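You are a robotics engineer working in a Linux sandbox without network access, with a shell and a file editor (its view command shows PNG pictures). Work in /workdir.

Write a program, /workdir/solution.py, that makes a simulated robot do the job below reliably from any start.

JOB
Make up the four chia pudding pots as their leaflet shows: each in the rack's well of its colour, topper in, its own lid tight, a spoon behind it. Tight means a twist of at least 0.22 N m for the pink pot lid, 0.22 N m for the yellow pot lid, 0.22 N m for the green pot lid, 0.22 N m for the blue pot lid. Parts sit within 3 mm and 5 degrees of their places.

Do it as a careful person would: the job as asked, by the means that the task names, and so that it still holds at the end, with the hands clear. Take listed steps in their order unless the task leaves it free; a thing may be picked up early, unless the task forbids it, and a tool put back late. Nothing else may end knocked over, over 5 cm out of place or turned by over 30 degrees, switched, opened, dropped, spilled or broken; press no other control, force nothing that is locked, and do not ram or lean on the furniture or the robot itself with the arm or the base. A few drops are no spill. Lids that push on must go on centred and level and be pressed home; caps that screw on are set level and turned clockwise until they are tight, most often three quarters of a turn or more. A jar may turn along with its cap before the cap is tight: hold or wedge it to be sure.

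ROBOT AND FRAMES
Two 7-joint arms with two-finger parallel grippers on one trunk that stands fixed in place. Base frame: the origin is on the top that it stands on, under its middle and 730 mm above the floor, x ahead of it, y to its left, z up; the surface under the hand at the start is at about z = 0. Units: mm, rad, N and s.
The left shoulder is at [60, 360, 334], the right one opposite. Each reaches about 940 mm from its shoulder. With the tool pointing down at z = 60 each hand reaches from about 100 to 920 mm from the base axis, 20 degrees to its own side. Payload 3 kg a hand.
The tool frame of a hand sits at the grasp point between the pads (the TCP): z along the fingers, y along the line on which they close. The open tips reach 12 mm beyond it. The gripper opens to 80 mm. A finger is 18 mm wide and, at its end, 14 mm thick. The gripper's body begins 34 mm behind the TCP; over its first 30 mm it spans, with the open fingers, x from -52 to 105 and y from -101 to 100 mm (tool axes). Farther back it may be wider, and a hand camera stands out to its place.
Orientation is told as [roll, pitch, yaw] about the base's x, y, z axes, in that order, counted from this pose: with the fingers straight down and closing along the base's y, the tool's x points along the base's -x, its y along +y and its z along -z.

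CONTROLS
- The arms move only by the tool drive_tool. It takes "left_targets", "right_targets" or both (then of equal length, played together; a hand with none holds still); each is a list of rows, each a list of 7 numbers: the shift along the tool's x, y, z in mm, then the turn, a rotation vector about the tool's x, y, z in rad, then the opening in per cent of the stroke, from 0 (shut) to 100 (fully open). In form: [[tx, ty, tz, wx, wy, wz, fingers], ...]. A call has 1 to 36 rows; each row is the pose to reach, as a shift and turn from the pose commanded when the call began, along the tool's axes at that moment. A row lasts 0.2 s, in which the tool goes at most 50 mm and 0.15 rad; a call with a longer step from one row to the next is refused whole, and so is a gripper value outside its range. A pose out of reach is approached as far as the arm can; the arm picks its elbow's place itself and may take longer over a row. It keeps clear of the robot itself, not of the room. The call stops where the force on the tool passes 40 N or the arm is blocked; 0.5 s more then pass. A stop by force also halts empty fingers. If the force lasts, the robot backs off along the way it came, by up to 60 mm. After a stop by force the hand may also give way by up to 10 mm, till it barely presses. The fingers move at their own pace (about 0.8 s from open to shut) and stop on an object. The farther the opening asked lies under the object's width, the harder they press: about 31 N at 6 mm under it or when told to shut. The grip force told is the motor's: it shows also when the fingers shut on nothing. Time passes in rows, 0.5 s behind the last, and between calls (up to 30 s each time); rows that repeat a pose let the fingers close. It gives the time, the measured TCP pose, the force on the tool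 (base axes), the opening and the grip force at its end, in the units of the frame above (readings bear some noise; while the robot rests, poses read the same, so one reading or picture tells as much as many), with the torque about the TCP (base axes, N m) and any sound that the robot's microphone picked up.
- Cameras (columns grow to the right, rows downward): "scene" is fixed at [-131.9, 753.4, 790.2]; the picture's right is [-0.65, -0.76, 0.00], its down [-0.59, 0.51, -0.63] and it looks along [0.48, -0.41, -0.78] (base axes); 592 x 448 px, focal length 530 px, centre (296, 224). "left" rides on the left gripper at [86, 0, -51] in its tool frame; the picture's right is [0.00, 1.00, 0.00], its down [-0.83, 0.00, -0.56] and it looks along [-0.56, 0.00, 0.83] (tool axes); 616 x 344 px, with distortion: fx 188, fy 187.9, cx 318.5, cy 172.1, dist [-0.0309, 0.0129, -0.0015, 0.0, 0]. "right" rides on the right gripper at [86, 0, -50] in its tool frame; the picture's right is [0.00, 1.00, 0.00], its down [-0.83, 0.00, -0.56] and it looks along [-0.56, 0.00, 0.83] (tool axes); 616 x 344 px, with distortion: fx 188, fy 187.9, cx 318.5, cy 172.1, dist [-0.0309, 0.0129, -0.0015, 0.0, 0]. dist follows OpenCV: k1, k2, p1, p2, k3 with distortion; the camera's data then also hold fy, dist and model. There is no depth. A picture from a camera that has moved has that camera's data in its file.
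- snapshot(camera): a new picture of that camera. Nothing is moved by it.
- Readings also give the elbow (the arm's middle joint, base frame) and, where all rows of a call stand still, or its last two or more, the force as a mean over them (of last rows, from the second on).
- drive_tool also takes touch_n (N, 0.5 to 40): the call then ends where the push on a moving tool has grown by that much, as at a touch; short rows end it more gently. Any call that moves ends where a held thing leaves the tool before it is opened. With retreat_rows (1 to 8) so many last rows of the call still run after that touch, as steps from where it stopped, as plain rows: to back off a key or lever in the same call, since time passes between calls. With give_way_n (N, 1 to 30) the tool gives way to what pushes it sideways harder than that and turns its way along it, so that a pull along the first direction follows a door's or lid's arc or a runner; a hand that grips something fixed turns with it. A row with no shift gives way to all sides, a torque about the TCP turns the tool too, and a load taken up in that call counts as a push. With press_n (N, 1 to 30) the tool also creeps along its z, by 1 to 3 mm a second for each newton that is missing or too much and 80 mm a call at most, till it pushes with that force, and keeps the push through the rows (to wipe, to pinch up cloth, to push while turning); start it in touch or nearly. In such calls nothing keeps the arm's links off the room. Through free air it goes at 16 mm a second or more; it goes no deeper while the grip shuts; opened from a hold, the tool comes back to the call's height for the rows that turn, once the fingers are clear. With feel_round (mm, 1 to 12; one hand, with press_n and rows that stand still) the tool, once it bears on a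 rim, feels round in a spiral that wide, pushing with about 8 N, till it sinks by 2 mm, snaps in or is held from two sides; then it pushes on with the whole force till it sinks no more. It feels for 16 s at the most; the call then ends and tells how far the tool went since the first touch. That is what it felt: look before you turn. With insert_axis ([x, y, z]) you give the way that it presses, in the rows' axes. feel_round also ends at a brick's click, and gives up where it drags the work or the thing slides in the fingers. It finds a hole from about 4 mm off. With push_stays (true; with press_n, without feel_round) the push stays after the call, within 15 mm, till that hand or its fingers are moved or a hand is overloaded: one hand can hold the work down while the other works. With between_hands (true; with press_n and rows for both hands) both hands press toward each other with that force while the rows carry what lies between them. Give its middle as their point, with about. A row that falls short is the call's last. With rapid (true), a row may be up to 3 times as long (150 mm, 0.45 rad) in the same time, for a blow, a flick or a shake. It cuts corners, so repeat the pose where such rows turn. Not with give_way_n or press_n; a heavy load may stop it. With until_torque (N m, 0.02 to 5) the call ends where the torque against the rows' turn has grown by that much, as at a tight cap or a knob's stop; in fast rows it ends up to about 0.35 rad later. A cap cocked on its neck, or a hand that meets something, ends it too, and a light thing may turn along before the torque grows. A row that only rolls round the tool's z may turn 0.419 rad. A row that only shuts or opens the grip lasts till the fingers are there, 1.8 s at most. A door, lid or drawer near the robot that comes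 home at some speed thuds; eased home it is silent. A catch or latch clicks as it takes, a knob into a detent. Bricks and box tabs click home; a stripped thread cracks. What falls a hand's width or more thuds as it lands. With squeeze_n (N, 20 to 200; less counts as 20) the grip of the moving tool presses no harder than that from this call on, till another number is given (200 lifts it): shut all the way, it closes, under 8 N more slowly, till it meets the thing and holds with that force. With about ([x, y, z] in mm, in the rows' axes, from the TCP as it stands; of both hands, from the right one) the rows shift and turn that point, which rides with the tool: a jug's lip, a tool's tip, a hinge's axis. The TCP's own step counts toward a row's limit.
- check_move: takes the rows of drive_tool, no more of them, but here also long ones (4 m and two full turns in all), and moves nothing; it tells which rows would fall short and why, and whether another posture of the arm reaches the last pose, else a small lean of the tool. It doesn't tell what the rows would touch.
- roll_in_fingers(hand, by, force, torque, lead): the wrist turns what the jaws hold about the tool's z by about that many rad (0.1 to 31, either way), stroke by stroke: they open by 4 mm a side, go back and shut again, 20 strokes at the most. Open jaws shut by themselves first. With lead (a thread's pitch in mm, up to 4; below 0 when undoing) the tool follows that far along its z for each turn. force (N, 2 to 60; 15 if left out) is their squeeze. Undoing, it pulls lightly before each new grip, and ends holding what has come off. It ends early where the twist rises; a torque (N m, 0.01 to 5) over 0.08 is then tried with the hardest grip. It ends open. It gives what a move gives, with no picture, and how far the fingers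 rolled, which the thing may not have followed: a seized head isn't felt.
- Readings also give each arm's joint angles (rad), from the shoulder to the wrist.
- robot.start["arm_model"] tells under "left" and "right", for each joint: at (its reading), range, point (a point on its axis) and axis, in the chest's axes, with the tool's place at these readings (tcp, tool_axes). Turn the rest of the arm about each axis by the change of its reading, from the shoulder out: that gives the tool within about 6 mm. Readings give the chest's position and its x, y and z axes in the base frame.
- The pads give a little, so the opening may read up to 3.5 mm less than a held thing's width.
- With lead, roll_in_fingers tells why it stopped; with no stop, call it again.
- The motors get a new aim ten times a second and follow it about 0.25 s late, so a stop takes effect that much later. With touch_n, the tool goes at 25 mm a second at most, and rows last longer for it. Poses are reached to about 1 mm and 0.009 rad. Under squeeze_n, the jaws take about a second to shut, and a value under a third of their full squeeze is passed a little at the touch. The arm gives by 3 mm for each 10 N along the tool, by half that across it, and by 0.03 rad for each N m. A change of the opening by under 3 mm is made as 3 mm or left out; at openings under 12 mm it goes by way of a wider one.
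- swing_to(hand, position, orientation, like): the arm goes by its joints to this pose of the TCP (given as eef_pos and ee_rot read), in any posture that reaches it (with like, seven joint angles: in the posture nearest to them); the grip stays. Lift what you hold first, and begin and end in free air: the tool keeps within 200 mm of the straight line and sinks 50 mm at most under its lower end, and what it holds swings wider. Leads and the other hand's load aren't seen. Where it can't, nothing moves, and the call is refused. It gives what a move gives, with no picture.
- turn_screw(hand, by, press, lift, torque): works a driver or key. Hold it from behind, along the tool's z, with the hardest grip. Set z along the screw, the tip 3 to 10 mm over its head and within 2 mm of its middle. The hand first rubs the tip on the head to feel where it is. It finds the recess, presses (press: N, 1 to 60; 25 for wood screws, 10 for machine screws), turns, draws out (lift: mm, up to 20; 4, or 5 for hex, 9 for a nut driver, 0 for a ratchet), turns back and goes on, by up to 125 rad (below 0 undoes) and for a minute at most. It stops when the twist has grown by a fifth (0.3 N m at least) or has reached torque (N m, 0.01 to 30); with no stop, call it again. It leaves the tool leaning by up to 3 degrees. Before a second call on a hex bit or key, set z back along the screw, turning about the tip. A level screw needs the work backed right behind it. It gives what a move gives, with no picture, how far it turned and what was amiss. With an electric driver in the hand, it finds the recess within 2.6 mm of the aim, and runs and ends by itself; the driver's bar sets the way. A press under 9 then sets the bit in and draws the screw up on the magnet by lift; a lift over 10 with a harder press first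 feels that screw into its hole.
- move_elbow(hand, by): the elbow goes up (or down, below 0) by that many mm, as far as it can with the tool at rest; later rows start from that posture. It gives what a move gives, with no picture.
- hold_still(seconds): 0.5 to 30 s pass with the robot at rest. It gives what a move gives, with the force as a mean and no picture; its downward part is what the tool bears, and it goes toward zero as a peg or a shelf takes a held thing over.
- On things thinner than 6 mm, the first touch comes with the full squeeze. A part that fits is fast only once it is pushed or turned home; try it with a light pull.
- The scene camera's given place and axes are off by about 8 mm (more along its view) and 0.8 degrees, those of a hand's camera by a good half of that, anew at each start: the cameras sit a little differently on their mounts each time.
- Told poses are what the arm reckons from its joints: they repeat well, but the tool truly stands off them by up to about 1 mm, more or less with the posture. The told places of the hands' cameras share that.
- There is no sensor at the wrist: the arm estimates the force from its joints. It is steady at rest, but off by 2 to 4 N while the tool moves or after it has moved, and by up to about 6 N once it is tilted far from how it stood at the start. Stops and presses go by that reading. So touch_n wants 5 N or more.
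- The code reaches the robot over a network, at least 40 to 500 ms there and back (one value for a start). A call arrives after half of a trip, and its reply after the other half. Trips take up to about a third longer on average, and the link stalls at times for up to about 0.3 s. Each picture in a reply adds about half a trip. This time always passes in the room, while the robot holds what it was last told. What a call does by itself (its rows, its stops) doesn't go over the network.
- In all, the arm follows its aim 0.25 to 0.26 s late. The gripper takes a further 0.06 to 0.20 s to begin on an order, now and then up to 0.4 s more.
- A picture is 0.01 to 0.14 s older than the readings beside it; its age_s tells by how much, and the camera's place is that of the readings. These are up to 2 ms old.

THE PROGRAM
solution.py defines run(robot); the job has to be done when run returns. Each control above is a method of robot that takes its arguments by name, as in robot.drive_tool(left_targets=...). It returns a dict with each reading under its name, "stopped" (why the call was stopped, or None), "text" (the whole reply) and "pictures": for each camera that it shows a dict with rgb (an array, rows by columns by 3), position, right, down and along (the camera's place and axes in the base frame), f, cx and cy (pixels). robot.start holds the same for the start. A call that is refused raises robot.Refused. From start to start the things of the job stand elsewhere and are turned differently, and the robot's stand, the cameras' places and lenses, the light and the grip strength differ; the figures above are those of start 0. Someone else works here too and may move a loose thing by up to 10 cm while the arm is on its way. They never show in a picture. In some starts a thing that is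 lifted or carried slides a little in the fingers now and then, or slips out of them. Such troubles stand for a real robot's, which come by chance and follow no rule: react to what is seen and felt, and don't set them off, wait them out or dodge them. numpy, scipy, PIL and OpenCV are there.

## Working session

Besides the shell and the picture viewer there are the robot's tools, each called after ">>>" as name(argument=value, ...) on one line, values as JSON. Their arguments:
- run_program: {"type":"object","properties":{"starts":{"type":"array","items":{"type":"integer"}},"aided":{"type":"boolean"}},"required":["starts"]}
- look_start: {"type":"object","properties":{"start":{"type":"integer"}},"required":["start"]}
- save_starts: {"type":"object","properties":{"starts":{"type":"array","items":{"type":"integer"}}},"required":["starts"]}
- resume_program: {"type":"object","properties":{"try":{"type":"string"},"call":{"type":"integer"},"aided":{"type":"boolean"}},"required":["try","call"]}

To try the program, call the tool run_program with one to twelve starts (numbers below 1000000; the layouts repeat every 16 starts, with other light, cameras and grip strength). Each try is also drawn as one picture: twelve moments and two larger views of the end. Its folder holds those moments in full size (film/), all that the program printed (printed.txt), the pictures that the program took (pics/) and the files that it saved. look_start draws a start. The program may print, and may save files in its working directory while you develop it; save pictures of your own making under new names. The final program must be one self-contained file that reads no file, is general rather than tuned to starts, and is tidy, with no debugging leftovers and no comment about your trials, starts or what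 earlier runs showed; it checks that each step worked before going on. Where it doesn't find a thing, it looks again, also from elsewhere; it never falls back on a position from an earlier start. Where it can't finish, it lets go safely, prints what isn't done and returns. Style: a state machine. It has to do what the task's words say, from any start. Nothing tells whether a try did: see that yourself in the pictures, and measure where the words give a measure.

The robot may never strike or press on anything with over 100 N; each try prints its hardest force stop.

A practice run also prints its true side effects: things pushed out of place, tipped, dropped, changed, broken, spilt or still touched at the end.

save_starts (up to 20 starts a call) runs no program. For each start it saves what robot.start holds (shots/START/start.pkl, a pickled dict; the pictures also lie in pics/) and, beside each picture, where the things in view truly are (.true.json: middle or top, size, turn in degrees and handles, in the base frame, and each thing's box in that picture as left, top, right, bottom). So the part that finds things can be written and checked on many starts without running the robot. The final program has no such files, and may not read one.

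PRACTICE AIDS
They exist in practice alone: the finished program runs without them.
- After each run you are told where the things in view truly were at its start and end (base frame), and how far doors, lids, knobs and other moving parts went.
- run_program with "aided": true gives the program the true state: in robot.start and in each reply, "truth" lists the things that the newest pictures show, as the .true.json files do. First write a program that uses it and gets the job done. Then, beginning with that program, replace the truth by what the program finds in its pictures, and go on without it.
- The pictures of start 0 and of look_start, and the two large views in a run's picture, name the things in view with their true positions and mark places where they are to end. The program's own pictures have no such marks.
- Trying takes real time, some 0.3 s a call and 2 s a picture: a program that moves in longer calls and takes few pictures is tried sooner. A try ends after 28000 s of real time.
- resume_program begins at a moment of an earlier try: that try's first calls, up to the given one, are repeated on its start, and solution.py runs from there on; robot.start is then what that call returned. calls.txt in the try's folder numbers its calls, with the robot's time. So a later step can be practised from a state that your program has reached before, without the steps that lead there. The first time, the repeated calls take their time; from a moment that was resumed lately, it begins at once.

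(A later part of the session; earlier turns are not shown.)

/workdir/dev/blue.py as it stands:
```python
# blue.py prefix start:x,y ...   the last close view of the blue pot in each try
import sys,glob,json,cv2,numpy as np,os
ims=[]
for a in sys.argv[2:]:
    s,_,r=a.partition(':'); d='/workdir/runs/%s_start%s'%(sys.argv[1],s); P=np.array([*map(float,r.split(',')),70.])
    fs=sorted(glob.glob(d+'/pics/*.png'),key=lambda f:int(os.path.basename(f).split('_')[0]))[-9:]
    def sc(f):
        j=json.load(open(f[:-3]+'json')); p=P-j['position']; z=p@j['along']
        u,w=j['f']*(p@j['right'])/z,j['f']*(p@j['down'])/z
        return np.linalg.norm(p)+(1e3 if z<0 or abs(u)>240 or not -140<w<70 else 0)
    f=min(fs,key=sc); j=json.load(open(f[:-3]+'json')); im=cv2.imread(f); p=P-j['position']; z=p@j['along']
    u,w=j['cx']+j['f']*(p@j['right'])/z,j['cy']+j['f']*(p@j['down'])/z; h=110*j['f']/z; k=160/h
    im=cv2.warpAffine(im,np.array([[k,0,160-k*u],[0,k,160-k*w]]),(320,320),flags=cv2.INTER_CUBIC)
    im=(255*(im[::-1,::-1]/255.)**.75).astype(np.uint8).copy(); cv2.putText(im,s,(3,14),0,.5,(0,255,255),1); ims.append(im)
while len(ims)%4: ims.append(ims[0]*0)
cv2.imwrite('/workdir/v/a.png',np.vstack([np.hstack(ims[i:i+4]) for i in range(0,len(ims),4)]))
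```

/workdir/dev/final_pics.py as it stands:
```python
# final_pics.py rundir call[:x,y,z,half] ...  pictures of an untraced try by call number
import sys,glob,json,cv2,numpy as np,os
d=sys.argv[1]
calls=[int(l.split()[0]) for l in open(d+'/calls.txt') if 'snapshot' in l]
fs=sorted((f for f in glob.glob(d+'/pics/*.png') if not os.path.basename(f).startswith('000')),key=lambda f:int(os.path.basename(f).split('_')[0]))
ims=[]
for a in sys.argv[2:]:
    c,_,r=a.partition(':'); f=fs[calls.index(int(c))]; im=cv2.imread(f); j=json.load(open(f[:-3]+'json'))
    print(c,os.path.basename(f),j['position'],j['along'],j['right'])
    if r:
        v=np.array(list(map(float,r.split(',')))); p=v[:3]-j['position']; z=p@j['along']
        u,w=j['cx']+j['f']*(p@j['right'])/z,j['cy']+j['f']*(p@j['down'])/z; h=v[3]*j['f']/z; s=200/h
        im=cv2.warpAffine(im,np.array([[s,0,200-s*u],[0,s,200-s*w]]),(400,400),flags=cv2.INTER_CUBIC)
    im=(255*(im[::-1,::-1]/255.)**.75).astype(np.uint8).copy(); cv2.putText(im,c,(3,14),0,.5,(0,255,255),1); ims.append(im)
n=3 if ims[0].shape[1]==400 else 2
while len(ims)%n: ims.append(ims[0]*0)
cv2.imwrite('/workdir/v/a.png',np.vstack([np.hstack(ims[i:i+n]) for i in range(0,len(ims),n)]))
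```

>>> run_program(starts=[1177,1178,1179,1180,1181,1182,1183,1184,1185,1186,1187,1188])

```text
start 1177: the program ran to its end; ended at 1556 s after 793 calls; force stops 0; side effects: none; picture: runs/114_start1177/film.png
truly, at the start (base frame, mm): white pot rack middle [323.0, 350.0, 20.0], turned -90.0 degrees; pink pudding pot middle [393.0, 56.0, 39.0], turned -93.0 degrees; strawberry topper middle [95.0, 103.0, 13.0], turned -115.0 degrees; bamboo spoon middle [467.0, 410.0, 20.0], turned 90.0 degrees; yellow pudding pot middle [473.0, 572.0, 39.0], turned -122.0 degrees; granola topper middle [161.0, 510.0, 13.0], turned -113.0 degrees; bamboo spoon middle [467.0, 364.0, 20.0], turned 90.0 degrees; green pudding pot middle [327.0, 662.0, 39.0], turned -92.0 degrees; strawberry topper middle [321.0, 572.0, 13.0], turned -73.0 degrees; bamboo spoon middle [467.0, 318.0, 20.0], turned 90.0 degrees; blue pudding pot middle [492.0, 148.0, 39.0], turned -75.0 degrees; granola topper middle [332.0, 136.0, 13.0], turned -86.0 degrees; bamboo spoon middle [467.0, 272.0, 20.0], turned 90.0 degrees; yellow pot lid middle [184.0, 216.0, 14.0], turned -72.0 degrees; green pot lid middle [555.0, 43.0, 14.0], turned -69.0 degrees; blue pot lid middle [482.0, 669.0, 14.0], turned -71.0 degrees
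truly, at the end (base frame, mm): white pot rack middle [327.0, 351.0, 20.0], turned -90.0 degrees; pink pudding pot middle [312.0, 480.0, 45.0], turned 151.0 degrees; strawberry topper middle [312.0, 308.0, 84.0], turned 110.0 degrees; bamboo spoon middle [367.0, 222.0, 66.0], turned 90.0 degrees; yellow pudding pot middle [312.0, 394.0, 45.0], turned 32.0 degrees; granola topper middle [312.0, 222.0, 84.0], turned 45.0 degrees; bamboo spoon middle [367.0, 394.0, 66.0], turned 90.0 degrees; strawberry topper middle [311.0, 480.0, 84.0], turned 135.0 degrees; bamboo spoon middle [367.0, 308.0, 66.0], turned 90.0 degrees; granola topper middle [312.0, 394.0, 84.0], turned -110.0 degrees; bamboo spoon middle [367.0, 480.0, 66.0], turned 90.0 degrees; pink pot lid middle [312.0, 480.0, 86.0], turned -152.0 degrees; yellow pot lid middle [312.0, 394.0, 86.0], turned 126.0 degrees; green pot lid middle [312.0, 308.0, 86.0], turned -102.0 degrees; blue pot lid middle [312.0, 222.0, 86.0], turned 119.0 degrees; grey spoon comb middle [452.0, 341.0, 10.0], turned -90.0 degrees
pink pot in its well: the fingers closed to 0 mm instead of on the pink pot
All four pots are made up.

start 1178: the program ran to its end; ended at 1681 s after 922 calls; force stops 0; side effects: none; picture: runs/114_start1178/film.png
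truly, at the start (base frame, mm): white pot rack middle [323.0, 350.0, 20.0], turned -90.0 degrees; pink pudding pot middle [345.0, 40.0, 39.0], turned -95.0 degrees; strawberry topper middle [141.0, 47.0, 13.0], turned 139.0 degrees; bamboo spoon middle [468.0, 425.0, 20.0], turned 86.0 degrees; yellow pudding pot middle [500.0, 568.0, 39.0], turned -99.0 degrees; granola topper middle [174.0, 485.0, 13.0], turned -77.0 degrees; bamboo spoon middle [465.0, 379.0, 20.0], turned 86.0 degrees; green pudding pot middle [365.0, 651.0, 39.0], turned -70.0 degrees; strawberry topper middle [232.0, 578.0, 13.0], turned -88.0 degrees; bamboo spoon middle [463.0, 334.0, 20.0], turned 86.0 degrees; blue pudding pot middle [462.0, 134.0, 39.0], turned -60.0 degrees; granola topper middle [361.0, 118.0, 13.0], turned -88.0 degrees; bamboo spoon middle [460.0, 288.0, 20.0], turned 86.0 degrees; pink pot lid middle [117.0, 635.0, 14.0], turned -112.0 degrees; yellow pot lid middle [127.0, 205.0, 14.0], turned -118.0 degrees; green pot lid middle [554.0, 29.0, 14.0], turned -93.0 degrees
truly, at the end (base frame, mm): white pot rack middle [324.0, 352.0, 20.0], turned -90.0 degrees; pink pudding pot middle [310.0, 482.0, 45.0], turned -82.0 degrees; strawberry topper middle [309.0, 311.0, 84.0], turned -93.0 degrees; bamboo spoon middle [365.0, 481.0, 66.0], turned 90.0 degrees; yellow pudding pot middle [309.0, 396.0, 45.0], turned 69.0 degrees; granola topper middle [309.0, 223.0, 84.0], turned 35.0 degrees; bamboo spoon middle [365.0, 396.0, 66.0], turned 90.0 degrees; green pudding pot middle [309.0, 310.0, 45.0], turned -34.0 degrees; strawberry topper middle [310.0, 483.0, 84.0], turned 134.0 degrees; bamboo spoon middle [364.0, 223.0, 66.0], turned 90.0 degrees; blue pudding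 pot middle [309.0, 223.0, 45.0], turned 152.0 degrees; granola topper middle [310.0, 396.0, 84.0], turned 161.0 degrees; bamboo spoon middle [365.0, 310.0, 66.0], turned 90.0 degrees; pink pot lid middle [310.0, 482.0, 86.0], turned 1.0 degrees; yellow pot lid middle [309.0, 396.0, 86.0], turned -18.0 degrees; green pot lid middle [309.0, 310.0, 86.0], turned 65.0 degrees
yellow pot in its well: the yellow pot is not where it was
All four pots are made up.

start 1179: the program ran to its end; ended at 1419 s after 756 calls; force stops 0; side effects: none; picture: runs/114_start1179/film.png
truly, at the start (base frame, mm): white pot rack middle [323.0, 50.0, 20.0], turned -90.0 degrees; pink pudding pot middle [399.0, -268.0, 39.0], turned -103.0 degrees; strawberry topper middle [299.0, -242.0, 13.0], turned -85.0 degrees; bamboo spoon middle [452.0, 132.0, 20.0], turned 91.0 degrees; yellow pudding pot middle [482.0, 209.0, 39.0], turned -77.0 degrees; granola topper middle [214.0, 128.0, 13.0], turned -107.0 degrees; bamboo spoon middle [453.0, 86.0, 20.0], turned 91.0 degrees; green pudding pot middle [306.0, 354.0, 39.0], turned 125.0 degrees; strawberry topper middle [369.0, 268.0, 13.0], turned -77.0 degrees; bamboo spoon middle [454.0, 40.0, 20.0], turned 91.0 degrees; blue pudding pot middle [441.0, -111.0, 39.0], turned -83.0 degrees; granola topper middle [336.0, -167.0, 13.0], turned -87.0 degrees; bamboo spoon middle [454.0, -6.0, 20.0], turned 91.0 degrees; pink pot lid middle [180.0, 259.0, 14.0], turned 25.0 degrees; yellow pot lid middle [185.0, -93.0, 14.0], turned -70.0 degrees; green pot lid middle [482.0, -193.0, 14.0], turned -88.0 degrees
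truly, at the end (base frame, mm): white pot rack middle [325.0, 48.0, 20.0], turned -90.0 degrees; pink pudding pot middle [311.0, 177.0, 45.0], turned 103.0 degrees; strawberry topper middle [309.0, 6.0, 84.0], turned 63.0 degrees; bamboo spoon middle [365.0, 91.0, 66.0], turned 90.0 degrees; yellow pudding pot middle [310.0, 92.0, 45.0], turned 53.0 degrees; granola topper middle [310.0, -80.0, 84.0], turned 111.0 degrees; bamboo spoon middle [366.0, 177.0, 66.0], turned 90.0 degrees; green pudding pot middle [310.0, 6.0, 45.0], turned -36.0 degrees; strawberry topper middle [311.0, 177.0, 84.0], turned -142.0 degrees; bamboo spoon middle [365.0, 5.0, 66.0], turned 90.0 degrees; blue pudding pot middle [310.0, -81.0, 45.0], turned 155.0 degrees; granola topper middle [310.0, 92.0, 84.0], turned 101.0 degrees; bamboo spoon middle [364.0, -82.0, 66.0], turned 90.0 degrees; pink pot lid middle [311.0, 177.0, 86.0], turned -156.0 degrees; yellow pot lid middle [310.0, 92.0, 86.0], turned -38.0 degrees; green pot lid middle [310.0, 6.0, 86.0], turned 113.0 degrees
All four pots are made up.

start 1180: the program ran to its end; ended at 1483 s after 779 calls; force stops 0; side effects: none; picture: runs/114_start1180/film.png
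truly, at the start (base frame, mm): white pot rack middle [336.0, 51.0, 20.0], turned -90.0 degrees; pink pudding pot middle [381.0, -257.0, 39.0], turned -86.0 degrees; strawberry topper middle [133.0, -224.0, 13.0], turned -61.0 degrees; bamboo spoon middle [471.0, 119.0, 20.0], turned 90.0 degrees; yellow pudding pot middle [483.0, 253.0, 39.0], turned -95.0 degrees; granola topper middle [184.0, 194.0, 13.0], turned -105.0 degrees; bamboo spoon middle [471.0, 73.0, 20.0], turned 90.0 degrees; green pudding pot middle [347.0, 352.0, 39.0], turned -102.0 degrees; strawberry topper middle [329.0, 271.0, 13.0], turned -79.0 degrees; bamboo spoon middle [471.0, 27.0, 20.0], turned 90.0 degrees; blue pudding pot middle [462.0, -135.0, 39.0], turned -97.0 degrees; granola topper middle [319.0, -165.0, 13.0], turned -95.0 degrees; bamboo spoon middle [471.0, -19.0, 20.0], turned 90.0 degrees; pink pot lid middle [193.0, 352.0, 14.0], turned -54.0 degrees; yellow pot lid middle [206.0, -96.0, 14.0], turned 174.0 degrees; green pot lid middle [504.0, -256.0, 14.0], turned -96.0 degrees
truly, at the end (base frame, mm): white pot rack middle [336.0, 51.0, 20.0], turned -90.0 degrees; pink pudding pot middle [322.0, 180.0, 45.0], turned 129.0 degrees; strawberry topper middle [320.0, 9.0, 84.0], turned -165.0 degrees; bamboo spoon middle [377.0, 94.0, 66.0], turned 90.0 degrees; yellow pudding pot middle [321.0, 95.0, 45.0], turned -149.0 degrees; granola topper middle [321.0, 95.0, 84.0], turned 141.0 degrees; bamboo spoon middle [377.0, 180.0, 66.0], turned 90.0 degrees; green pudding pot middle [321.0, 9.0, 45.0], turned -17.0 degrees; strawberry topper middle [322.0, 180.0, 84.0], turned -155.0 degrees; bamboo spoon middle [376.0, 8.0, 66.0], turned 90.0 degrees; blue pudding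 pot middle [321.0, -79.0, 45.0], turned -176.0 degrees; granola topper middle [321.0, -78.0, 84.0], turned -76.0 degrees; bamboo spoon middle [376.0, -79.0, 66.0], turned 90.0 degrees; pink pot lid middle [322.0, 180.0, 86.0], turned 143.0 degrees; yellow pot lid middle [321.0, 95.0, 86.0], turned -29.0 degrees; green pot lid middle [321.0, 9.0, 86.0], turned 32.0 degrees
All four pots are made up.

start 1181: the program ran to its end; ended at 1702 s after 860 calls; force stops 1, the hardest at 40 N; side effects: none; picture: runs/114_start1181/film.png
truly, at the start (base frame, mm): white pot rack middle [334.0, 347.0, 20.0], turned -90.0 degrees; pink pudding pot middle [330.0, 36.0, 39.0], turned -97.0 degrees; strawberry topper middle [119.0, 66.0, 13.0], turned -91.0 degrees; bamboo spoon middle [470.0, 419.0, 20.0], turned 90.0 degrees; yellow pudding pot middle [457.0, 559.0, 39.0], turned -106.0 degrees; bamboo spoon middle [470.0, 373.0, 20.0], turned 90.0 degrees; green pudding pot middle [365.0, 673.0, 39.0], turned -68.0 degrees; strawberry topper middle [363.0, 576.0, 13.0], turned 120.0 degrees; bamboo spoon middle [470.0, 327.0, 20.0], turned 90.0 degrees; blue pudding pot middle [488.0, 185.0, 39.0], turned -116.0 degrees; granola topper middle [397.0, 117.0, 13.0], turned -175.0 degrees; bamboo spoon middle [470.0, 281.0, 20.0], turned 90.0 degrees; pink pot lid middle [217.0, 541.0, 14.0], turned -28.0 degrees; yellow pot lid middle [185.0, 162.0, 14.0], turned -79.0 degrees; green pot lid middle [498.0, 11.0, 14.0], turned 98.0 degrees; blue pot lid middle [544.0, 618.0, 14.0], turned -95.0 degrees
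truly, at the end (base frame, mm): white pot rack middle [335.0, 349.0, 20.0], turned -90.0 degrees; pink pudding pot middle [322.0, 479.0, 45.0], turned 147.0 degrees; strawberry topper middle [320.0, 307.0, 84.0], turned 148.0 degrees; bamboo spoon middle [376.0, 478.0, 66.0], turned 90.0 degrees; yellow pudding pot middle [320.0, 393.0, 45.0], turned 32.0 degrees; granola topper middle [319.0, 221.0, 84.0], turned 24.0 degrees; bamboo spoon middle [376.0, 392.0, 66.0], turned 90.0 degrees; strawberry topper middle [322.0, 480.0, 84.0], turned -106.0 degrees; bamboo spoon middle [375.0, 306.0, 66.0], turned 90.0 degrees; granola topper middle [320.0, 393.0, 84.0], turned 63.0 degrees; bamboo spoon middle [374.0, 220.0, 66.0], turned 90.0 degrees; pink pot lid middle [322.0, 479.0, 86.0], turned -12.0 degrees; yellow pot lid middle [320.0, 393.0, 86.0], turned 122.0 degrees; green pot lid middle [319.0, 307.0, 86.0], turned -130.0 degrees; blue pot lid middle [320.0, 221.0, 86.0], turned 36.0 degrees; grey spoon comb middle [455.0, 350.0, 10.0], turned -90.0 degrees
yellow pot in its well: the left arm was stopped on its way (stopped in row 4 (left hand): the held thing left the tool; the commanded pose is now the measured one)
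All four pots are made up.

start 1182: the program ran to its end; ended at 1361 s after 728 calls; force stops 0; side effects: none; picture: runs/114_start1182/film.png
truly, at the start (base frame, mm): white pot rack middle [323.0, 350.0, 20.0], turned -90.0 degrees; pink pudding pot middle [331.0, 32.0, 39.0], turned -91.0 degrees; bamboo spoon middle [456.0, 421.0, 20.0], turned 91.0 degrees; yellow pudding pot middle [464.0, 571.0, 39.0], turned -64.0 degrees; granola topper middle [180.0, 489.0, 13.0], turned -67.0 degrees; bamboo spoon middle [457.0, 375.0, 20.0], turned 91.0 degrees; green pudding pot middle [368.0, 661.0, 39.0], turned -68.0 degrees; strawberry topper middle [209.0, 572.0, 13.0], turned -88.0 degrees; bamboo spoon middle [458.0, 329.0, 20.0], turned 91.0 degrees; blue pudding pot middle [457.0, 195.0, 39.0], turned -102.0 degrees; granola topper middle [330.0, 110.0, 13.0], turned -73.0 degrees; bamboo spoon middle [458.0, 283.0, 20.0], turned 91.0 degrees; pink pot lid middle [141.0, 664.0, 14.0], turned -64.0 degrees; green pot lid middle [524.0, 76.0, 14.0], turned -30.0 degrees; blue pot lid middle [486.0, 658.0, 14.0], turned -76.0 degrees; silver pole middle [413.0, -60.0, 80.0], turned -90.0 degrees
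truly, at the end (base frame, mm): white pot rack middle [326.0, 349.0, 20.0], turned -90.0 degrees; pink pudding pot middle [310.0, 478.0, 45.0], turned 128.0 degrees; strawberry topper middle [311.0, 479.0, 84.0], turned -123.0 degrees; bamboo spoon middle [366.0, 392.0, 66.0], turned 91.0 degrees; yellow pudding pot middle [312.0, 393.0, 45.0], turned 121.0 degrees; granola topper middle [313.0, 221.0, 84.0], turned 45.0 degrees; bamboo spoon middle [366.0, 478.0, 66.0], turned 90.0 degrees; green pudding pot middle [311.0, 307.0, 45.0], turned 76.0 degrees; strawberry topper middle [312.0, 307.0, 84.0], turned 66.0 degrees; bamboo spoon middle [367.0, 306.0, 66.0], turned 91.0 degrees; blue pudding pot middle [312.0, 220.0, 45.0], turned 116.0 degrees; granola topper middle [312.0, 392.0, 84.0], turned -138.0 degrees; bamboo spoon middle [367.0, 220.0, 66.0], turned 90.0 degrees; pink pot lid middle [310.0, 478.0, 86.0], turned 28.0 degrees; yellow pot lid middle [312.0, 393.0, 86.0], turned 44.0 degrees; green pot lid middle [311.0, 307.0, 86.0], turned 167.0 degrees
All four pots are made up.

start 1183: the program ran to its end; ended at 1505 s after 756 calls; force stops 0; side effects: none; picture: runs/114_start1183/film.png
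truly, at the start (base frame, mm): white pot rack middle [300.0, 50.0, 20.0], turned -89.0 degrees; pink pudding pot middle [325.0, -255.0, 39.0], turned -90.0 degrees; strawberry topper middle [177.0, -263.0, 13.0], turned 40.0 degrees; bamboo spoon middle [463.0, 152.0, 20.0], turned 77.0 degrees; yellow pudding pot middle [415.0, 266.0, 39.0], turned -102.0 degrees; granola topper middle [134.0, 144.0, 13.0], turned -55.0 degrees; bamboo spoon middle [453.0, 107.0, 20.0], turned 77.0 degrees; green pudding pot middle [324.0, 363.0, 39.0], turned -69.0 degrees; strawberry topper middle [327.0, 276.0, 13.0], turned -109.0 degrees; bamboo spoon middle [442.0, 62.0, 20.0], turned 77.0 degrees; blue pudding pot middle [443.0, -121.0, 39.0], turned -94.0 degrees; granola topper middle [343.0, -172.0, 13.0], turned 108.0 degrees; bamboo spoon middle [432.0, 17.0, 20.0], turned 77.0 degrees; pink pot lid middle [220.0, 345.0, 14.0], turned -96.0 degrees; yellow pot lid middle [185.0, -146.0, 14.0], turned -118.0 degrees; green pot lid middle [505.0, -279.0, 14.0], turned -67.0 degrees
truly, at the end (base frame, mm): white pot rack middle [300.0, 54.0, 20.0], turned -90.0 degrees; pink pudding pot middle [284.0, 183.0, 45.0], turned 134.0 degrees; strawberry topper middle [284.0, 11.0, 84.0], turned -88.0 degrees; bamboo spoon middle [341.0, -75.0, 66.0], turned 90.0 degrees; yellow pudding pot middle [284.0, 98.0, 45.0], turned 156.0 degrees; granola topper middle [286.0, -75.0, 84.0], turned -148.0 degrees; bamboo spoon middle [341.0, 11.0, 66.0], turned 90.0 degrees; green pudding pot middle [284.0, 11.0, 45.0], turned 123.0 degrees; strawberry topper middle [284.0, 183.0, 84.0], turned -176.0 degrees; bamboo spoon middle [340.0, 98.0, 66.0], turned 90.0 degrees; blue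 pudding pot middle [286.0, -75.0, 45.0], turned 143.0 degrees; granola topper middle [285.0, 97.0, 84.0], turned 46.0 degrees; bamboo spoon middle [339.0, 183.0, 66.0], turned 90.0 degrees; pink pot lid middle [284.0, 183.0, 86.0], turned 30.0 degrees; yellow pot lid middle [284.0, 98.0, 86.0], turned 32.0 degrees; green pot lid middle [284.0, 11.0, 86.0], turned 179.0 degrees
All four pots are made up.

start 1184: the program ran to its end; ended at 1387 s after 722 calls; force stops 0; side effects: none; picture: runs/114_start1184/film.png
truly, at the start (base frame, mm): white pot rack middle [323.0, 250.0, 20.0], turned -90.0 degrees; pink pudding pot middle [370.0, -64.0, 39.0], turned -104.0 degrees; strawberry topper middle [281.0, -59.0, 13.0], turned 85.0 degrees; bamboo spoon middle [471.0, 319.0, 20.0], turned 90.0 degrees; yellow pudding pot middle [442.0, 415.0, 39.0], turned -78.0 degrees; granola topper middle [213.0, 480.0, 13.0], turned -117.0 degrees; bamboo spoon middle [471.0, 273.0, 20.0], turned 90.0 degrees; green pudding pot middle [310.0, 547.0, 39.0], turned 106.0 degrees; strawberry topper middle [345.0, 470.0, 13.0], turned -93.0 degrees; bamboo spoon middle [471.0, 227.0, 20.0], turned 90.0 degrees; blue pudding pot middle [429.0, 97.0, 39.0], turned -107.0 degrees; granola topper middle [323.0, 11.0, 13.0], turned -89.0 degrees; bamboo spoon middle [471.0, 181.0, 20.0], turned 90.0 degrees; pink pot lid middle [100.0, 504.0, 14.0], turned -139.0 degrees; green pot lid middle [506.0, -87.0, 14.0], turned 72.0 degrees; blue pot lid middle [460.0, 560.0, 14.0], turned -71.0 degrees
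truly, at the end (base frame, mm): white pot rack middle [326.0, 249.0, 20.0], turned -90.0 degrees; pink pudding pot middle [311.0, 379.0, 45.0], turned 14.0 degrees; strawberry topper middle [311.0, 207.0, 84.0], turned -124.0 degrees; bamboo spoon middle [366.0, 120.0, 66.0], turned 90.0 degrees; yellow pudding pot middle [311.0, 293.0, 45.0], turned 142.0 degrees; granola topper middle [311.0, 120.0, 84.0], turned 46.0 degrees; bamboo spoon middle [366.0, 292.0, 66.0], turned 90.0 degrees; green pudding pot middle [311.0, 207.0, 45.0], turned -83.0 degrees; strawberry topper middle [312.0, 379.0, 84.0], turned 76.0 degrees; bamboo spoon middle [366.0, 379.0, 66.0], turned 90.0 degrees; blue pudding pot middle [311.0, 120.0, 45.0], turned 146.0 degrees; granola topper middle [311.0, 293.0, 84.0], turned -164.0 degrees; bamboo spoon middle [366.0, 206.0, 66.0], turned 90.0 degrees; pink pot lid middle [311.0, 379.0, 86.0], turned -38.0 degrees; yellow pot lid middle [311.0, 293.0, 86.0], turned 69.0 degrees; green pot lid middle [311.0, 207.0, 86.0], turned -164.0 degrees
All four pots are made up.

start 1185: the program ran to its end; ended at 1440 s after 730 calls; force stops 0; side effects: none; picture: runs/114_start1185/film.png
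truly, at the start (base frame, mm): white pot rack middle [334.0, 148.0, 20.0], turned -90.0 degrees; pink pudding pot middle [390.0, -167.0, 39.0], turned -106.0 degrees; strawberry topper middle [110.0, -144.0, 13.0], turned -77.0 degrees; bamboo spoon middle [466.0, 183.0, 20.0], turned 89.0 degrees; yellow pudding pot middle [449.0, 326.0, 39.0], turned -119.0 degrees; granola topper middle [195.0, 371.0, 13.0], turned -103.0 degrees; bamboo spoon middle [465.0, 137.0, 20.0], turned 89.0 degrees; green pudding pot middle [377.0, 461.0, 39.0], turned -89.0 degrees; strawberry topper middle [227.0, 295.0, 13.0], turned -85.0 degrees; bamboo spoon middle [464.0, 91.0, 20.0], turned 89.0 degrees; blue pudding pot middle [478.0, -68.0, 39.0], turned -109.0 degrees; granola topper middle [347.0, -84.0, 13.0], turned -163.0 degrees; bamboo spoon middle [463.0, 45.0, 20.0], turned 89.0 degrees; pink pot lid middle [198.0, 465.0, 14.0], turned -78.0 degrees; yellow pot lid middle [240.0, -107.0, 14.0], turned -66.0 degrees; green pot lid middle [470.0, -173.0, 14.0], turned 0.0 degrees
truly, at the end (base frame, mm): white pot rack middle [338.0, 146.0, 20.0], turned -90.0 degrees; pink pudding pot middle [322.0, 275.0, 45.0], turned -173.0 degrees; strawberry topper middle [324.0, 103.0, 84.0], turned 97.0 degrees; bamboo spoon middle [377.0, 274.0, 66.0], turned 90.0 degrees; yellow pudding pot middle [323.0, 189.0, 45.0], turned 103.0 degrees; granola topper middle [324.0, 16.0, 84.0], turned 102.0 degrees; bamboo spoon middle [378.0, 189.0, 66.0], turned 90.0 degrees; green pudding pot middle [323.0, 103.0, 45.0], turned 104.0 degrees; strawberry topper middle [323.0, 275.0, 84.0], turned 164.0 degrees; bamboo spoon middle [379.0, 17.0, 66.0], turned 91.0 degrees; blue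 pudding pot middle [324.0, 16.0, 45.0], turned 76.0 degrees; granola topper middle [322.0, 190.0, 84.0], turned 100.0 degrees; bamboo spoon middle [378.0, 103.0, 66.0], turned 90.0 degrees; pink pot lid middle [322.0, 275.0, 86.0], turned -7.0 degrees; yellow pot lid middle [323.0, 189.0, 86.0], turned 9.0 degrees; green pot lid middle [323.0, 103.0, 86.0], turned -152.0 degrees
pink pot in its well: the fingers met something beside the pink pot
All four pots are made up.

start 1186: the program ran to its end; ended at 1537 s after 818 calls; force stops 0; side effects: none; picture: runs/114_start1186/film.png
truly, at the start (base frame, mm): white pot rack middle [272.0, 51.0, 20.0], turned -89.0 degrees; pink pudding pot middle [300.0, -273.0, 39.0], turned -83.0 degrees; strawberry topper middle [81.0, -221.0, 13.0], turned -115.0 degrees; bamboo spoon middle [421.0, 119.0, 20.0], turned 90.0 degrees; yellow pudding pot middle [399.0, 185.0, 39.0], turned -94.0 degrees; granola topper middle [50.0, 153.0, 13.0], turned -94.0 degrees; bamboo spoon middle [421.0, 73.0, 20.0], turned 90.0 degrees; green pudding pot middle [270.0, 363.0, 39.0], turned -152.0 degrees; strawberry topper middle [151.0, 137.0, 13.0], turned -80.0 degrees; bamboo spoon middle [421.0, 27.0, 20.0], turned 90.0 degrees; blue pudding pot middle [436.0, -142.0, 39.0], turned -96.0 degrees; granola topper middle [345.0, -196.0, 13.0], turned -92.0 degrees; bamboo spoon middle [421.0, -19.0, 20.0], turned 90.0 degrees; pink pot lid middle [161.0, 250.0, 14.0], turned -168.0 degrees; yellow pot lid middle [199.0, -205.0, 14.0], turned -123.0 degrees; green pot lid middle [458.0, -279.0, 14.0], turned -88.0 degrees
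truly, at the end (base frame, mm): white pot rack middle [274.0, 48.0, 20.0], turned -89.0 degrees; pink pudding pot middle [258.0, 177.0, 45.0], turned 88.0 degrees; strawberry topper middle [258.0, 177.0, 84.0], turned 109.0 degrees; bamboo spoon middle [312.0, 177.0, 66.0], turned 91.0 degrees; yellow pudding pot middle [259.0, 90.0, 45.0], turned 138.0 degrees; granola topper middle [262.0, -81.0, 84.0], turned 114.0 degrees; bamboo spoon middle [314.0, 91.0, 66.0], turned 91.0 degrees; green pudding pot middle [260.0, 4.0, 45.0], turned -3.0 degrees; strawberry topper middle [260.0, 4.0, 84.0], turned -152.0 degrees; bamboo spoon middle [317.0, -81.0, 66.0], turned 91.0 degrees; blue pudding pot middle [262.0, -82.0, 45.0], turned 108.0 degrees; granola topper middle [259.0, 91.0, 84.0], turned -162.0 degrees; bamboo spoon middle [315.0, 6.0, 66.0], turned 91.0 degrees; pink pot lid middle [258.0, 177.0, 86.0], turned 19.0 degrees; yellow pot lid middle [259.0, 90.0, 86.0], turned -48.0 degrees; green pot lid middle [260.0, 4.0, 86.0], turned -36.0 degrees
blue pot in its well: the fingers closed to 0 mm instead of on the blue pot
All four pots are made up.

start 1187: the program ran to its end; ended at 1752 s after 954 calls; force stops 2, the hardest at 40 N; side effects: none; picture: runs/114_start1187/film.png
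truly, at the start (base frame, mm): white pot rack middle [323.0, 150.0, 20.0], turned -90.0 degrees; pink pudding pot middle [320.0, -150.0, 39.0], turned -79.0 degrees; strawberry topper middle [115.0, -89.0, 13.0], turned -64.0 degrees; bamboo spoon middle [457.0, 176.0, 20.0], turned 89.0 degrees; yellow pudding pot middle [478.0, 306.0, 39.0], turned -102.0 degrees; granola topper middle [164.0, 242.0, 13.0], turned -110.0 degrees; bamboo spoon middle [457.0, 130.0, 20.0], turned 89.0 degrees; green pudding pot middle [326.0, 476.0, 39.0], turned 101.0 degrees; strawberry topper middle [201.0, 332.0, 13.0], turned -74.0 degrees; bamboo spoon middle [456.0, 84.0, 20.0], turned 89.0 degrees; blue pudding pot middle [460.0, -54.0, 39.0], turned -94.0 degrees; granola topper middle [384.0, -67.0, 13.0], turned -101.0 degrees; bamboo spoon middle [456.0, 38.0, 20.0], turned 89.0 degrees; pink pot lid middle [193.0, 431.0, 14.0], turned -27.0 degrees; yellow pot lid middle [230.0, -91.0, 14.0], turned -54.0 degrees; green pot lid middle [514.0, -184.0, 14.0], turned -111.0 degrees
truly, at the end (base frame, mm): white pot rack middle [326.0, 150.0, 20.0], turned -90.0 degrees; pink pudding pot middle [312.0, 280.0, 45.0], turned 95.0 degrees; strawberry topper middle [311.0, 108.0, 84.0], turned -126.0 degrees; bamboo spoon middle [375.0, 192.0, 70.0], turned -94.0 degrees; yellow pudding pot middle [311.0, 193.0, 45.0], turned -81.0 degrees; granola topper middle [311.0, 21.0, 84.0], turned 178.0 degrees; bamboo spoon middle [367.0, 107.0, 66.0], turned 90.0 degrees; green pudding pot middle [311.0, 108.0, 45.0], turned -71.0 degrees; strawberry topper middle [311.0, 280.0, 84.0], turned -162.0 degrees; bamboo spoon middle [366.0, 20.0, 66.0], turned 90.0 degrees;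 blue pudding pot middle [311.0, 20.0, 45.0], turned 127.0 degrees; granola topper middle [310.0, 193.0, 84.0], turned -150.0 degrees; bamboo spoon middle [367.0, 279.0, 66.0], turned 90.0 degrees; pink pot lid middle [312.0, 280.0, 86.0], turned 137.0 degrees; yellow pot lid middle [311.0, 193.0, 86.0], turned 69.0 degrees; green pot lid middle [311.0, 108.0, 86.0], turned 40.0 degrees
spoon facing the yellow pot: the fingers closed to 0 mm instead of on the spoon
spoon facing the yellow pot: the fingers closed to 0 mm instead of on the spoon
spoon behind the yellow pot: the part has not been found
spoon behind the yellow pot: the part has not been found
spoon behind the yellow pot: the part has not been found
spoon behind the yellow pot: the part has not been found
Not done: spoon behind the yellow pot; spoon facing the yellow pot

start 1188: the program ran to its end; ended at 1466 s after 727 calls; force stops 0; side effects: none; picture: runs/114_start1188/film.png
truly, at the start (base frame, mm): white pot rack middle [323.0, 350.0, 20.0], turned -90.0 degrees; pink pudding pot middle [392.0, 34.0, 39.0], turned -29.0 degrees; strawberry topper middle [108.0, 161.0, 13.0], turned 166.0 degrees; bamboo spoon middle [460.0, 412.0, 20.0], turned 92.0 degrees; yellow pudding pot middle [484.0, 493.0, 39.0], turned -86.0 degrees; granola topper middle [128.0, 526.0, 13.0], turned -92.0 degrees; bamboo spoon middle [461.0, 366.0, 20.0], turned 92.0 degrees; green pudding pot middle [341.0, 666.0, 39.0], turned -91.0 degrees; strawberry topper middle [363.0, 590.0, 13.0], turned -66.0 degrees; bamboo spoon middle [463.0, 320.0, 20.0], turned 92.0 degrees; blue pudding pot middle [444.0, 184.0, 39.0], turned -60.0 degrees; granola topper middle [353.0, 135.0, 13.0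], turned -93.0 degrees; bamboo spoon middle [464.0, 274.0, 20.0], turned 92.0 degrees; pink pot lid middle [152.0, 626.0, 14.0], turned -82.0 degrees; yellow pot lid middle [185.0, 243.0, 14.0], turned -100.0 degrees; green pot lid middle [499.0, 51.0, 14.0], turned -70.0 degrees
truly, at the end (base frame, mm): white pot rack middle [328.0, 352.0, 20.0], turned -90.0 degrees; pink pudding pot middle [314.0, 482.0, 45.0], turned 173.0 degrees; strawberry topper middle [313.0, 311.0, 84.0], turned 76.0 degrees; bamboo spoon middle [369.0, 395.0, 66.0], turned 90.0 degrees; yellow pudding pot middle [313.0, 396.0, 45.0], turned -10.0 degrees; granola topper middle [312.0, 224.0, 84.0], turned 81.0 degrees; bamboo spoon middle [369.0, 481.0, 66.0], turned 90.0 degrees; green pudding pot middle [313.0, 310.0, 45.0], turned 49.0 degrees; strawberry topper middle [314.0, 482.0, 84.0], turned 157.0 degrees; bamboo spoon middle [367.0, 223.0, 66.0], turned 90.0 degrees; blue pudding pot middle [312.0, 224.0, 45.0], turned 164.0 degrees; granola topper middle [313.0, 396.0, 84.0], turned -118.0 degrees; bamboo spoon middle [368.0, 309.0, 66.0], turned 90.0 degrees; pink pot lid middle [314.0, 482.0, 86.0], turned 23.0 degrees; yellow pot lid middle [313.0, 396.0, 86.0], turned 118.0 degrees; green pot lid middle [313.0, 310.0, 86.0], turned 53.0 degrees
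All four pots are made up.
```

```bash
cd /workdir; python3 dev/snaps.py runs/114_start1187 1050 1760; echo; grep -n -i "stop" runs/114_start1187/calls.txt | head; sed -n '/^class Spoon/,/^class Rack/p' src/d_shapes.py; grep -n "def holds_upright" -A8 src/d_shapes.py
```

```text
581 1058 l [445, 325, 104] | 587 1065 l [477, 344, 110] | 590 1071 l [323, 352, 210] | 600 1096 l [370, 366, 210] | 610 1113 l [454, 175, 195] | 619 1136 l [459, 178, 104] | 684 1205 l [495, 173, 111] | 687 1210 l [477, 309, 260] | 692 1222 l [202, 77, 260] | 695 1230 l [383, 278, 209] | 704 1241 l [480, 307, 259] | 709 1253 l [201, 77, 260] | 713 1261 l [453, 130, 195] | 723 1285 l [447, 61, 104] | 730 1292 l [478, 43, 111] | 735 1306 l [324, 31, 210] | 746 1328 l [453, 83, 195] | 756 1356 l [454, -9, 103] | 764 1365 l [488, -24, 113] | 768 1372 l [397, 101, 210] | 781 1399 l [326, 95, 210] | 791 1413 l [383, 276, 210] | 800 1424 l [479, 308, 259] | 805 1437 l [202, 78, 260] | 812 1453 r [345, -69, 430] | 816 1457 r [345, 191, 429] | 823 1473 l [347, 579, 430] | 826 1476 l [346, 320, 430] | 834 1493 r [346, -189, 430] | 838 1498 r [345, 70, 430] | 843 1509 l [347, 459, 431] | 846 1512 l [346, 200, 431] | 855 1535 r [344, -128, 427] | 859 1539 r [345, 130, 429] | 866 1554 l [346, 519, 430] | 869 1557 l [347, 260, 430] | 877 1577 r [345, -69, 430] | 881 1581 r [346, 190, 429] | 888 1597 l [348, 580, 430] | 891 1601 l [345, 319, 430] | 899 1619 r [345, -189, 429] | 903 1623 r [345, 70, 429] | 908 1635 l [347, 459, 431] | 911 1638 l [348, 199, 431] | 914 1651 l [478, 307, 260] | 919 1663 l [202, 76, 260] | 924 1677 l [478, 394, 260] | 932 1704 r [475, 165, 262] | 936 1711 r [474, 222, 260] | 941 1722 r [201, -7, 259] | 946 1735 r [474, 137, 259] | 951 1747 r [158, 20, 259] | 954 1752 r [346, 131,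 429] | 
class Spoon(Part):
    """Its z runs from the handle's end to the bowl, and its hollow faces its -x. In the rail it has no slot."""
    radius, height, width = BOWL_WIDTH / 2, SPOON_LENGTH, 6.9
    entry, seat, tolerance, rests = RAIL_TOP, 29.0, 4.0, (0, 8, 16, 24)
    spread, play = vec(2, 2, 0, 0, 0, 0), vec(0.2, 1.5, 2, 0.02, 0, 0)
    leeway, least_support = vec(2, 2, 4, 0.06, 0.06, 0), 0.55

    def __init__(self, slot):
        super().__init__("spoon", "spoon")
        self.slot = slot

    def stand(self, foot, axes):
        self.slot, self.place, self.axes = None, foot, rot_z(yaw_of(axes))

    def outline(self, eye):
        bowl = spokes(40)
        out = np.stack([0 * bowl[:, 0], bowl[:, 1], bowl[:, 0]], -1)
        size = vec(0, BOWL_WIDTH, BOWL_LENGTH) / 2
        rim = Edge((SPOON_LENGTH - size[2]) * UP + out * size, np.cross(vec(1, 0, 0), out) * size / 15, -out, "any")
        end = circle(0 * UP, HANDLE_RADIUS - 1, "above", "any", 48)
        edges = [*flanks(HANDLE_RADIUS, -3, SPOON_LENGTH - BOWL_LENGTH - 4, eye, "any"), rim.where(bowl[:, 0] > -0.8),
                 end.where(facing(end, eye) * np.sign(eye[2]) > 0.6)]
        return [edge.where(edge.points[:, 2] >= (RAIL_TOP - Pot.seat) * (self.slot is None)) for edge in edges]

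    def body(self):
        return np.array([(0, y, z) for z in np.linspace(0, SPOON_LENGTH, 13) for y in (-4, 4)])

    def blocks(self):
        return [Block(point, point[2] + 4, self.radius if z > SPOON_LENGTH - BOWL_LENGTH else HANDLE_RADIUS)
                for z in np.linspace(4, SPOON_LENGTH - 8, 8) for point in [self.point(z * UP)]]


class Rack(Shape):
351:    def holds_upright(self, fit, colour):
352-        """Whether a spoon in a fitted pose is all the way down its hole, and does not lean on the hole's wall."""
353-        bowl = fit.place + fit.axes @ ((SPOON_LENGTH - BOWL_LENGTH / 2) * UP)
354-        aside = bowl - self.point(self.hole(colour) - vec(BOWL_RIM, 0, 0))
355-        return fit.place[2] < Pot.seat + 4 and norm(aside[:2]) < 3.3
356-
357-    def take(self, fit):
358-        turn = fit.axes @ self.axes.T
359-        self.place, self.axes = at_height(fit.place, 0), fit.axes
```

```bash
cd /workdir; sed -n '619,695p' runs/114_start1187/calls.txt | awk '{printf "%s:%s:%s ",$1,$2,substr($4,1,2)}'; echo; python3 dev/final_pics.py runs/114_start1187 619:366,193,50,50 684:366,193,60,70 687:366,193,70,70 695:366,193,70,70 704:366,193,70,70 791:366,193,70,70 | cut -c1-60
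```

```text
619:1136.3:sn 620:1137.8:dr 621:1138.8:dr 622:1139.9:dr 623:1141.0:dr 624:1142.0:dr 625:1142.9:dr 626:1143.9:dr 627:1144.9:dr 628:1146.1:dr 629:1147.1:dr 630:1148.1:dr 631:1149.1:dr 632:1150.0:dr 633:1151.1:dr 634:1152.3:dr 635:1153.3:dr 636:1154.3:dr 637:1155.3:dr 638:1156.5:dr 639:1157.5:dr 640:1158.5:dr 641:1159.5:dr 642:1160.5:dr 643:1161.7:dr 644:1162.7:dr 645:1163.7:dr 646:1164.7:dr 647:1165.9:dr 648:1167.0:dr 649:1168.0:dr 650:1168.9:dr 651:1170.2:dr 652:1171.2:dr 653:1172.2:dr 654:1173.2:dr 655:1174.4:dr 656:1175.5:dr 657:1176.5:dr 658:1177.5:dr 659:1178.5:dr 660:1179.5:dr 661:1180.8:dr 662:1181.8:dr 663:1182.8:dr 664:1183.7:dr 665:1184.7:dr 666:1185.7:dr 667:1187.0:dr 668:1188.0:dr 669:1189.0:dr 670:1189.9:dr 671:1191.2:dr 672:1192.2:dr 673:1193.2:dr 674:1194.2:dr 675:1195.5:dr 676:1196.6:dr 677:1197.5:dr 678:1198.5:dr 679:1199.5:dr 680:1200.9:dr 681:1202.1:dr 682:1203.5:dr 683:1204.9:dr 684:1205.0:sn 685:1205.5:ch 686:1210.5:dr 687:1210.6:sn 688:1211.4:ch 689:1219.2:dr 690:1221.2:dr 691:1222.6:mo 692:1222.7:sn 693:1225.6:ch 694:1230.7:dr 695:1230.8:sn 
619 672_left.png [459.6, 178.4, 104.8] [-0.9834, 0.1776, -0.
684 738_left.png [495.5, 173.2, 111.1] [-0.9838, 0.1742, -0.
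687 741_left.png [477.8, 309.0, 260.6] [-0.4313, -0.3632, -0
695 750_left.png [383.9, 278.3, 209.9] [-0.1034, -0.5508, -0
704 759_left.png [480.5, 307.8, 259.6] [-0.4381, -0.3605, -0
791 848_left.png [383.5, 276.3, 210.3] [-0.104, -0.5494, -0.
```

View /workdir/v/a.png

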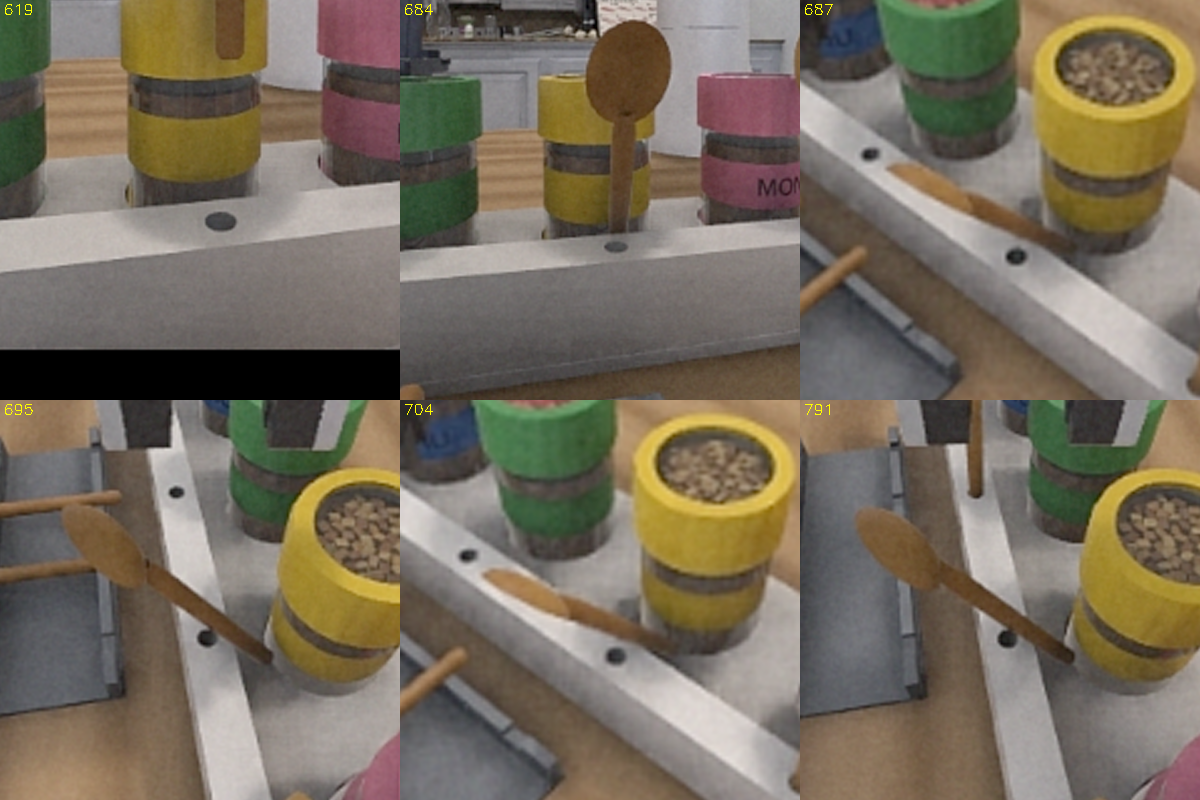

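```bash
cd /workdir && md5sum solution.py && python3 dev/blue.py 114 1177:312,222 1178:309,223 1179:310,-81 1180:321,-79 1181:320,221 1182:312,220 1183:286,-75 1184:311,120 1185:324,16 1186:262,-82 1187:311,20 1188:312,224; ls
```

```text
b9ed212ccb8deaa828cd929ab474bcfd  solution.py
build.sh
dev
exp
lg.sh
mont.py
pics
pm.py
res.sh
runs
sh.sh
shots
sl.sh
solution.py
src
src_v047
src_v053
src_v056
src_v062
src_v071
src_v083
src_v084
src_v086
src_v098
src_v104
src_v114
start0
tr.sh
v
```

```bash
cd /workdir && grep -n "def \|^class " src/f_job.py
```

```text
16:class Crew:
19:    def __init__(self, robot):
27:    def travel(self, arm, point, yaw, lean):
37:    def park(self, arm):
42:    def make_way_for(self, arm):
49:    def go(self, arm, point, yaw, lean):
53:    def view_from(self, side, x, y):
58:    def views_of(self, place, sides):
78:    def calibrate(self, arm, pictures):
105:    def find(self, shape, pictures, centre=TABLE_MIDDLE, half_size=TABLE_HALF):
119:    def find_astray(self, part, pictures, centre, half_size, heights):
138:    def confirm(self, shape, pictures):
146:    def locate_rack(self, pictures):
150:    def find_rack(self, pictures, spare):
161:    def was_misread(self, part):
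165:    def survey(self, shift):
196:class State(Enum):
217:class Step:
227:    def takes(self, part):
246:class Job(Crew):
247:    def __init__(self, robot):
256:    def run(self):
271:    def look_round(self):
278:    def upcoming(self):
283:    def choose(self):
293:    def loose_parts(self):
296:    def way_to_seat(self, arm, load, seat, before=()):
306:    def carry_to(self, seat):
315:    def spot_for_load(self):
319:    def approach(self, parts, seat):
334:    def pick_up(self):
356:    def fetch(self):
371:    def stand_up(self):
388:    def approach_for(self, nudge):
396:    def nudge(self):
410:    def hand_over(self):
443:    def make_room(self):
457:    def lay_down(self):
475:    def sees_standing(self, part):
478:    def wipe_off(self, down, axes):
484:    def holding(self):
487:    def check_load(self):
493:    def measure_load(self, picture):
506:    def shows_rack(self, picture):
515:    def measure_seat(self, picture, seat):
521:    def look_past_load(self):
534:    def aim(self, doubt):
550:    def short_of(self, foot):
554:    def lower_round_part(self, foot, yaw):
568:    def lower_spoon(self, foot, yaw):
587:    def insert(self):
603:    def put_in_rack(self, part, axes):
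614:    def let_go(self):
624:    def look_at(self, pictures, part):
633:    def hover_for(self, sweeps, tips, opening):
645:    def come_down(self, sweep, tips, part):
651:    def screw(self, sweep, lid, angle, push, **options):
669:    def tighten(self):
697:    def turns_for(self, spoon):
710:    def turn(self):
742:    def audit(self, colour):
771:    def check(self):
782:    def inspect(self):
792:    def put_back(self):
803:    def release(self):
818:    def set_down(self):
826:    def finish(self):
835:def run(robot):
```

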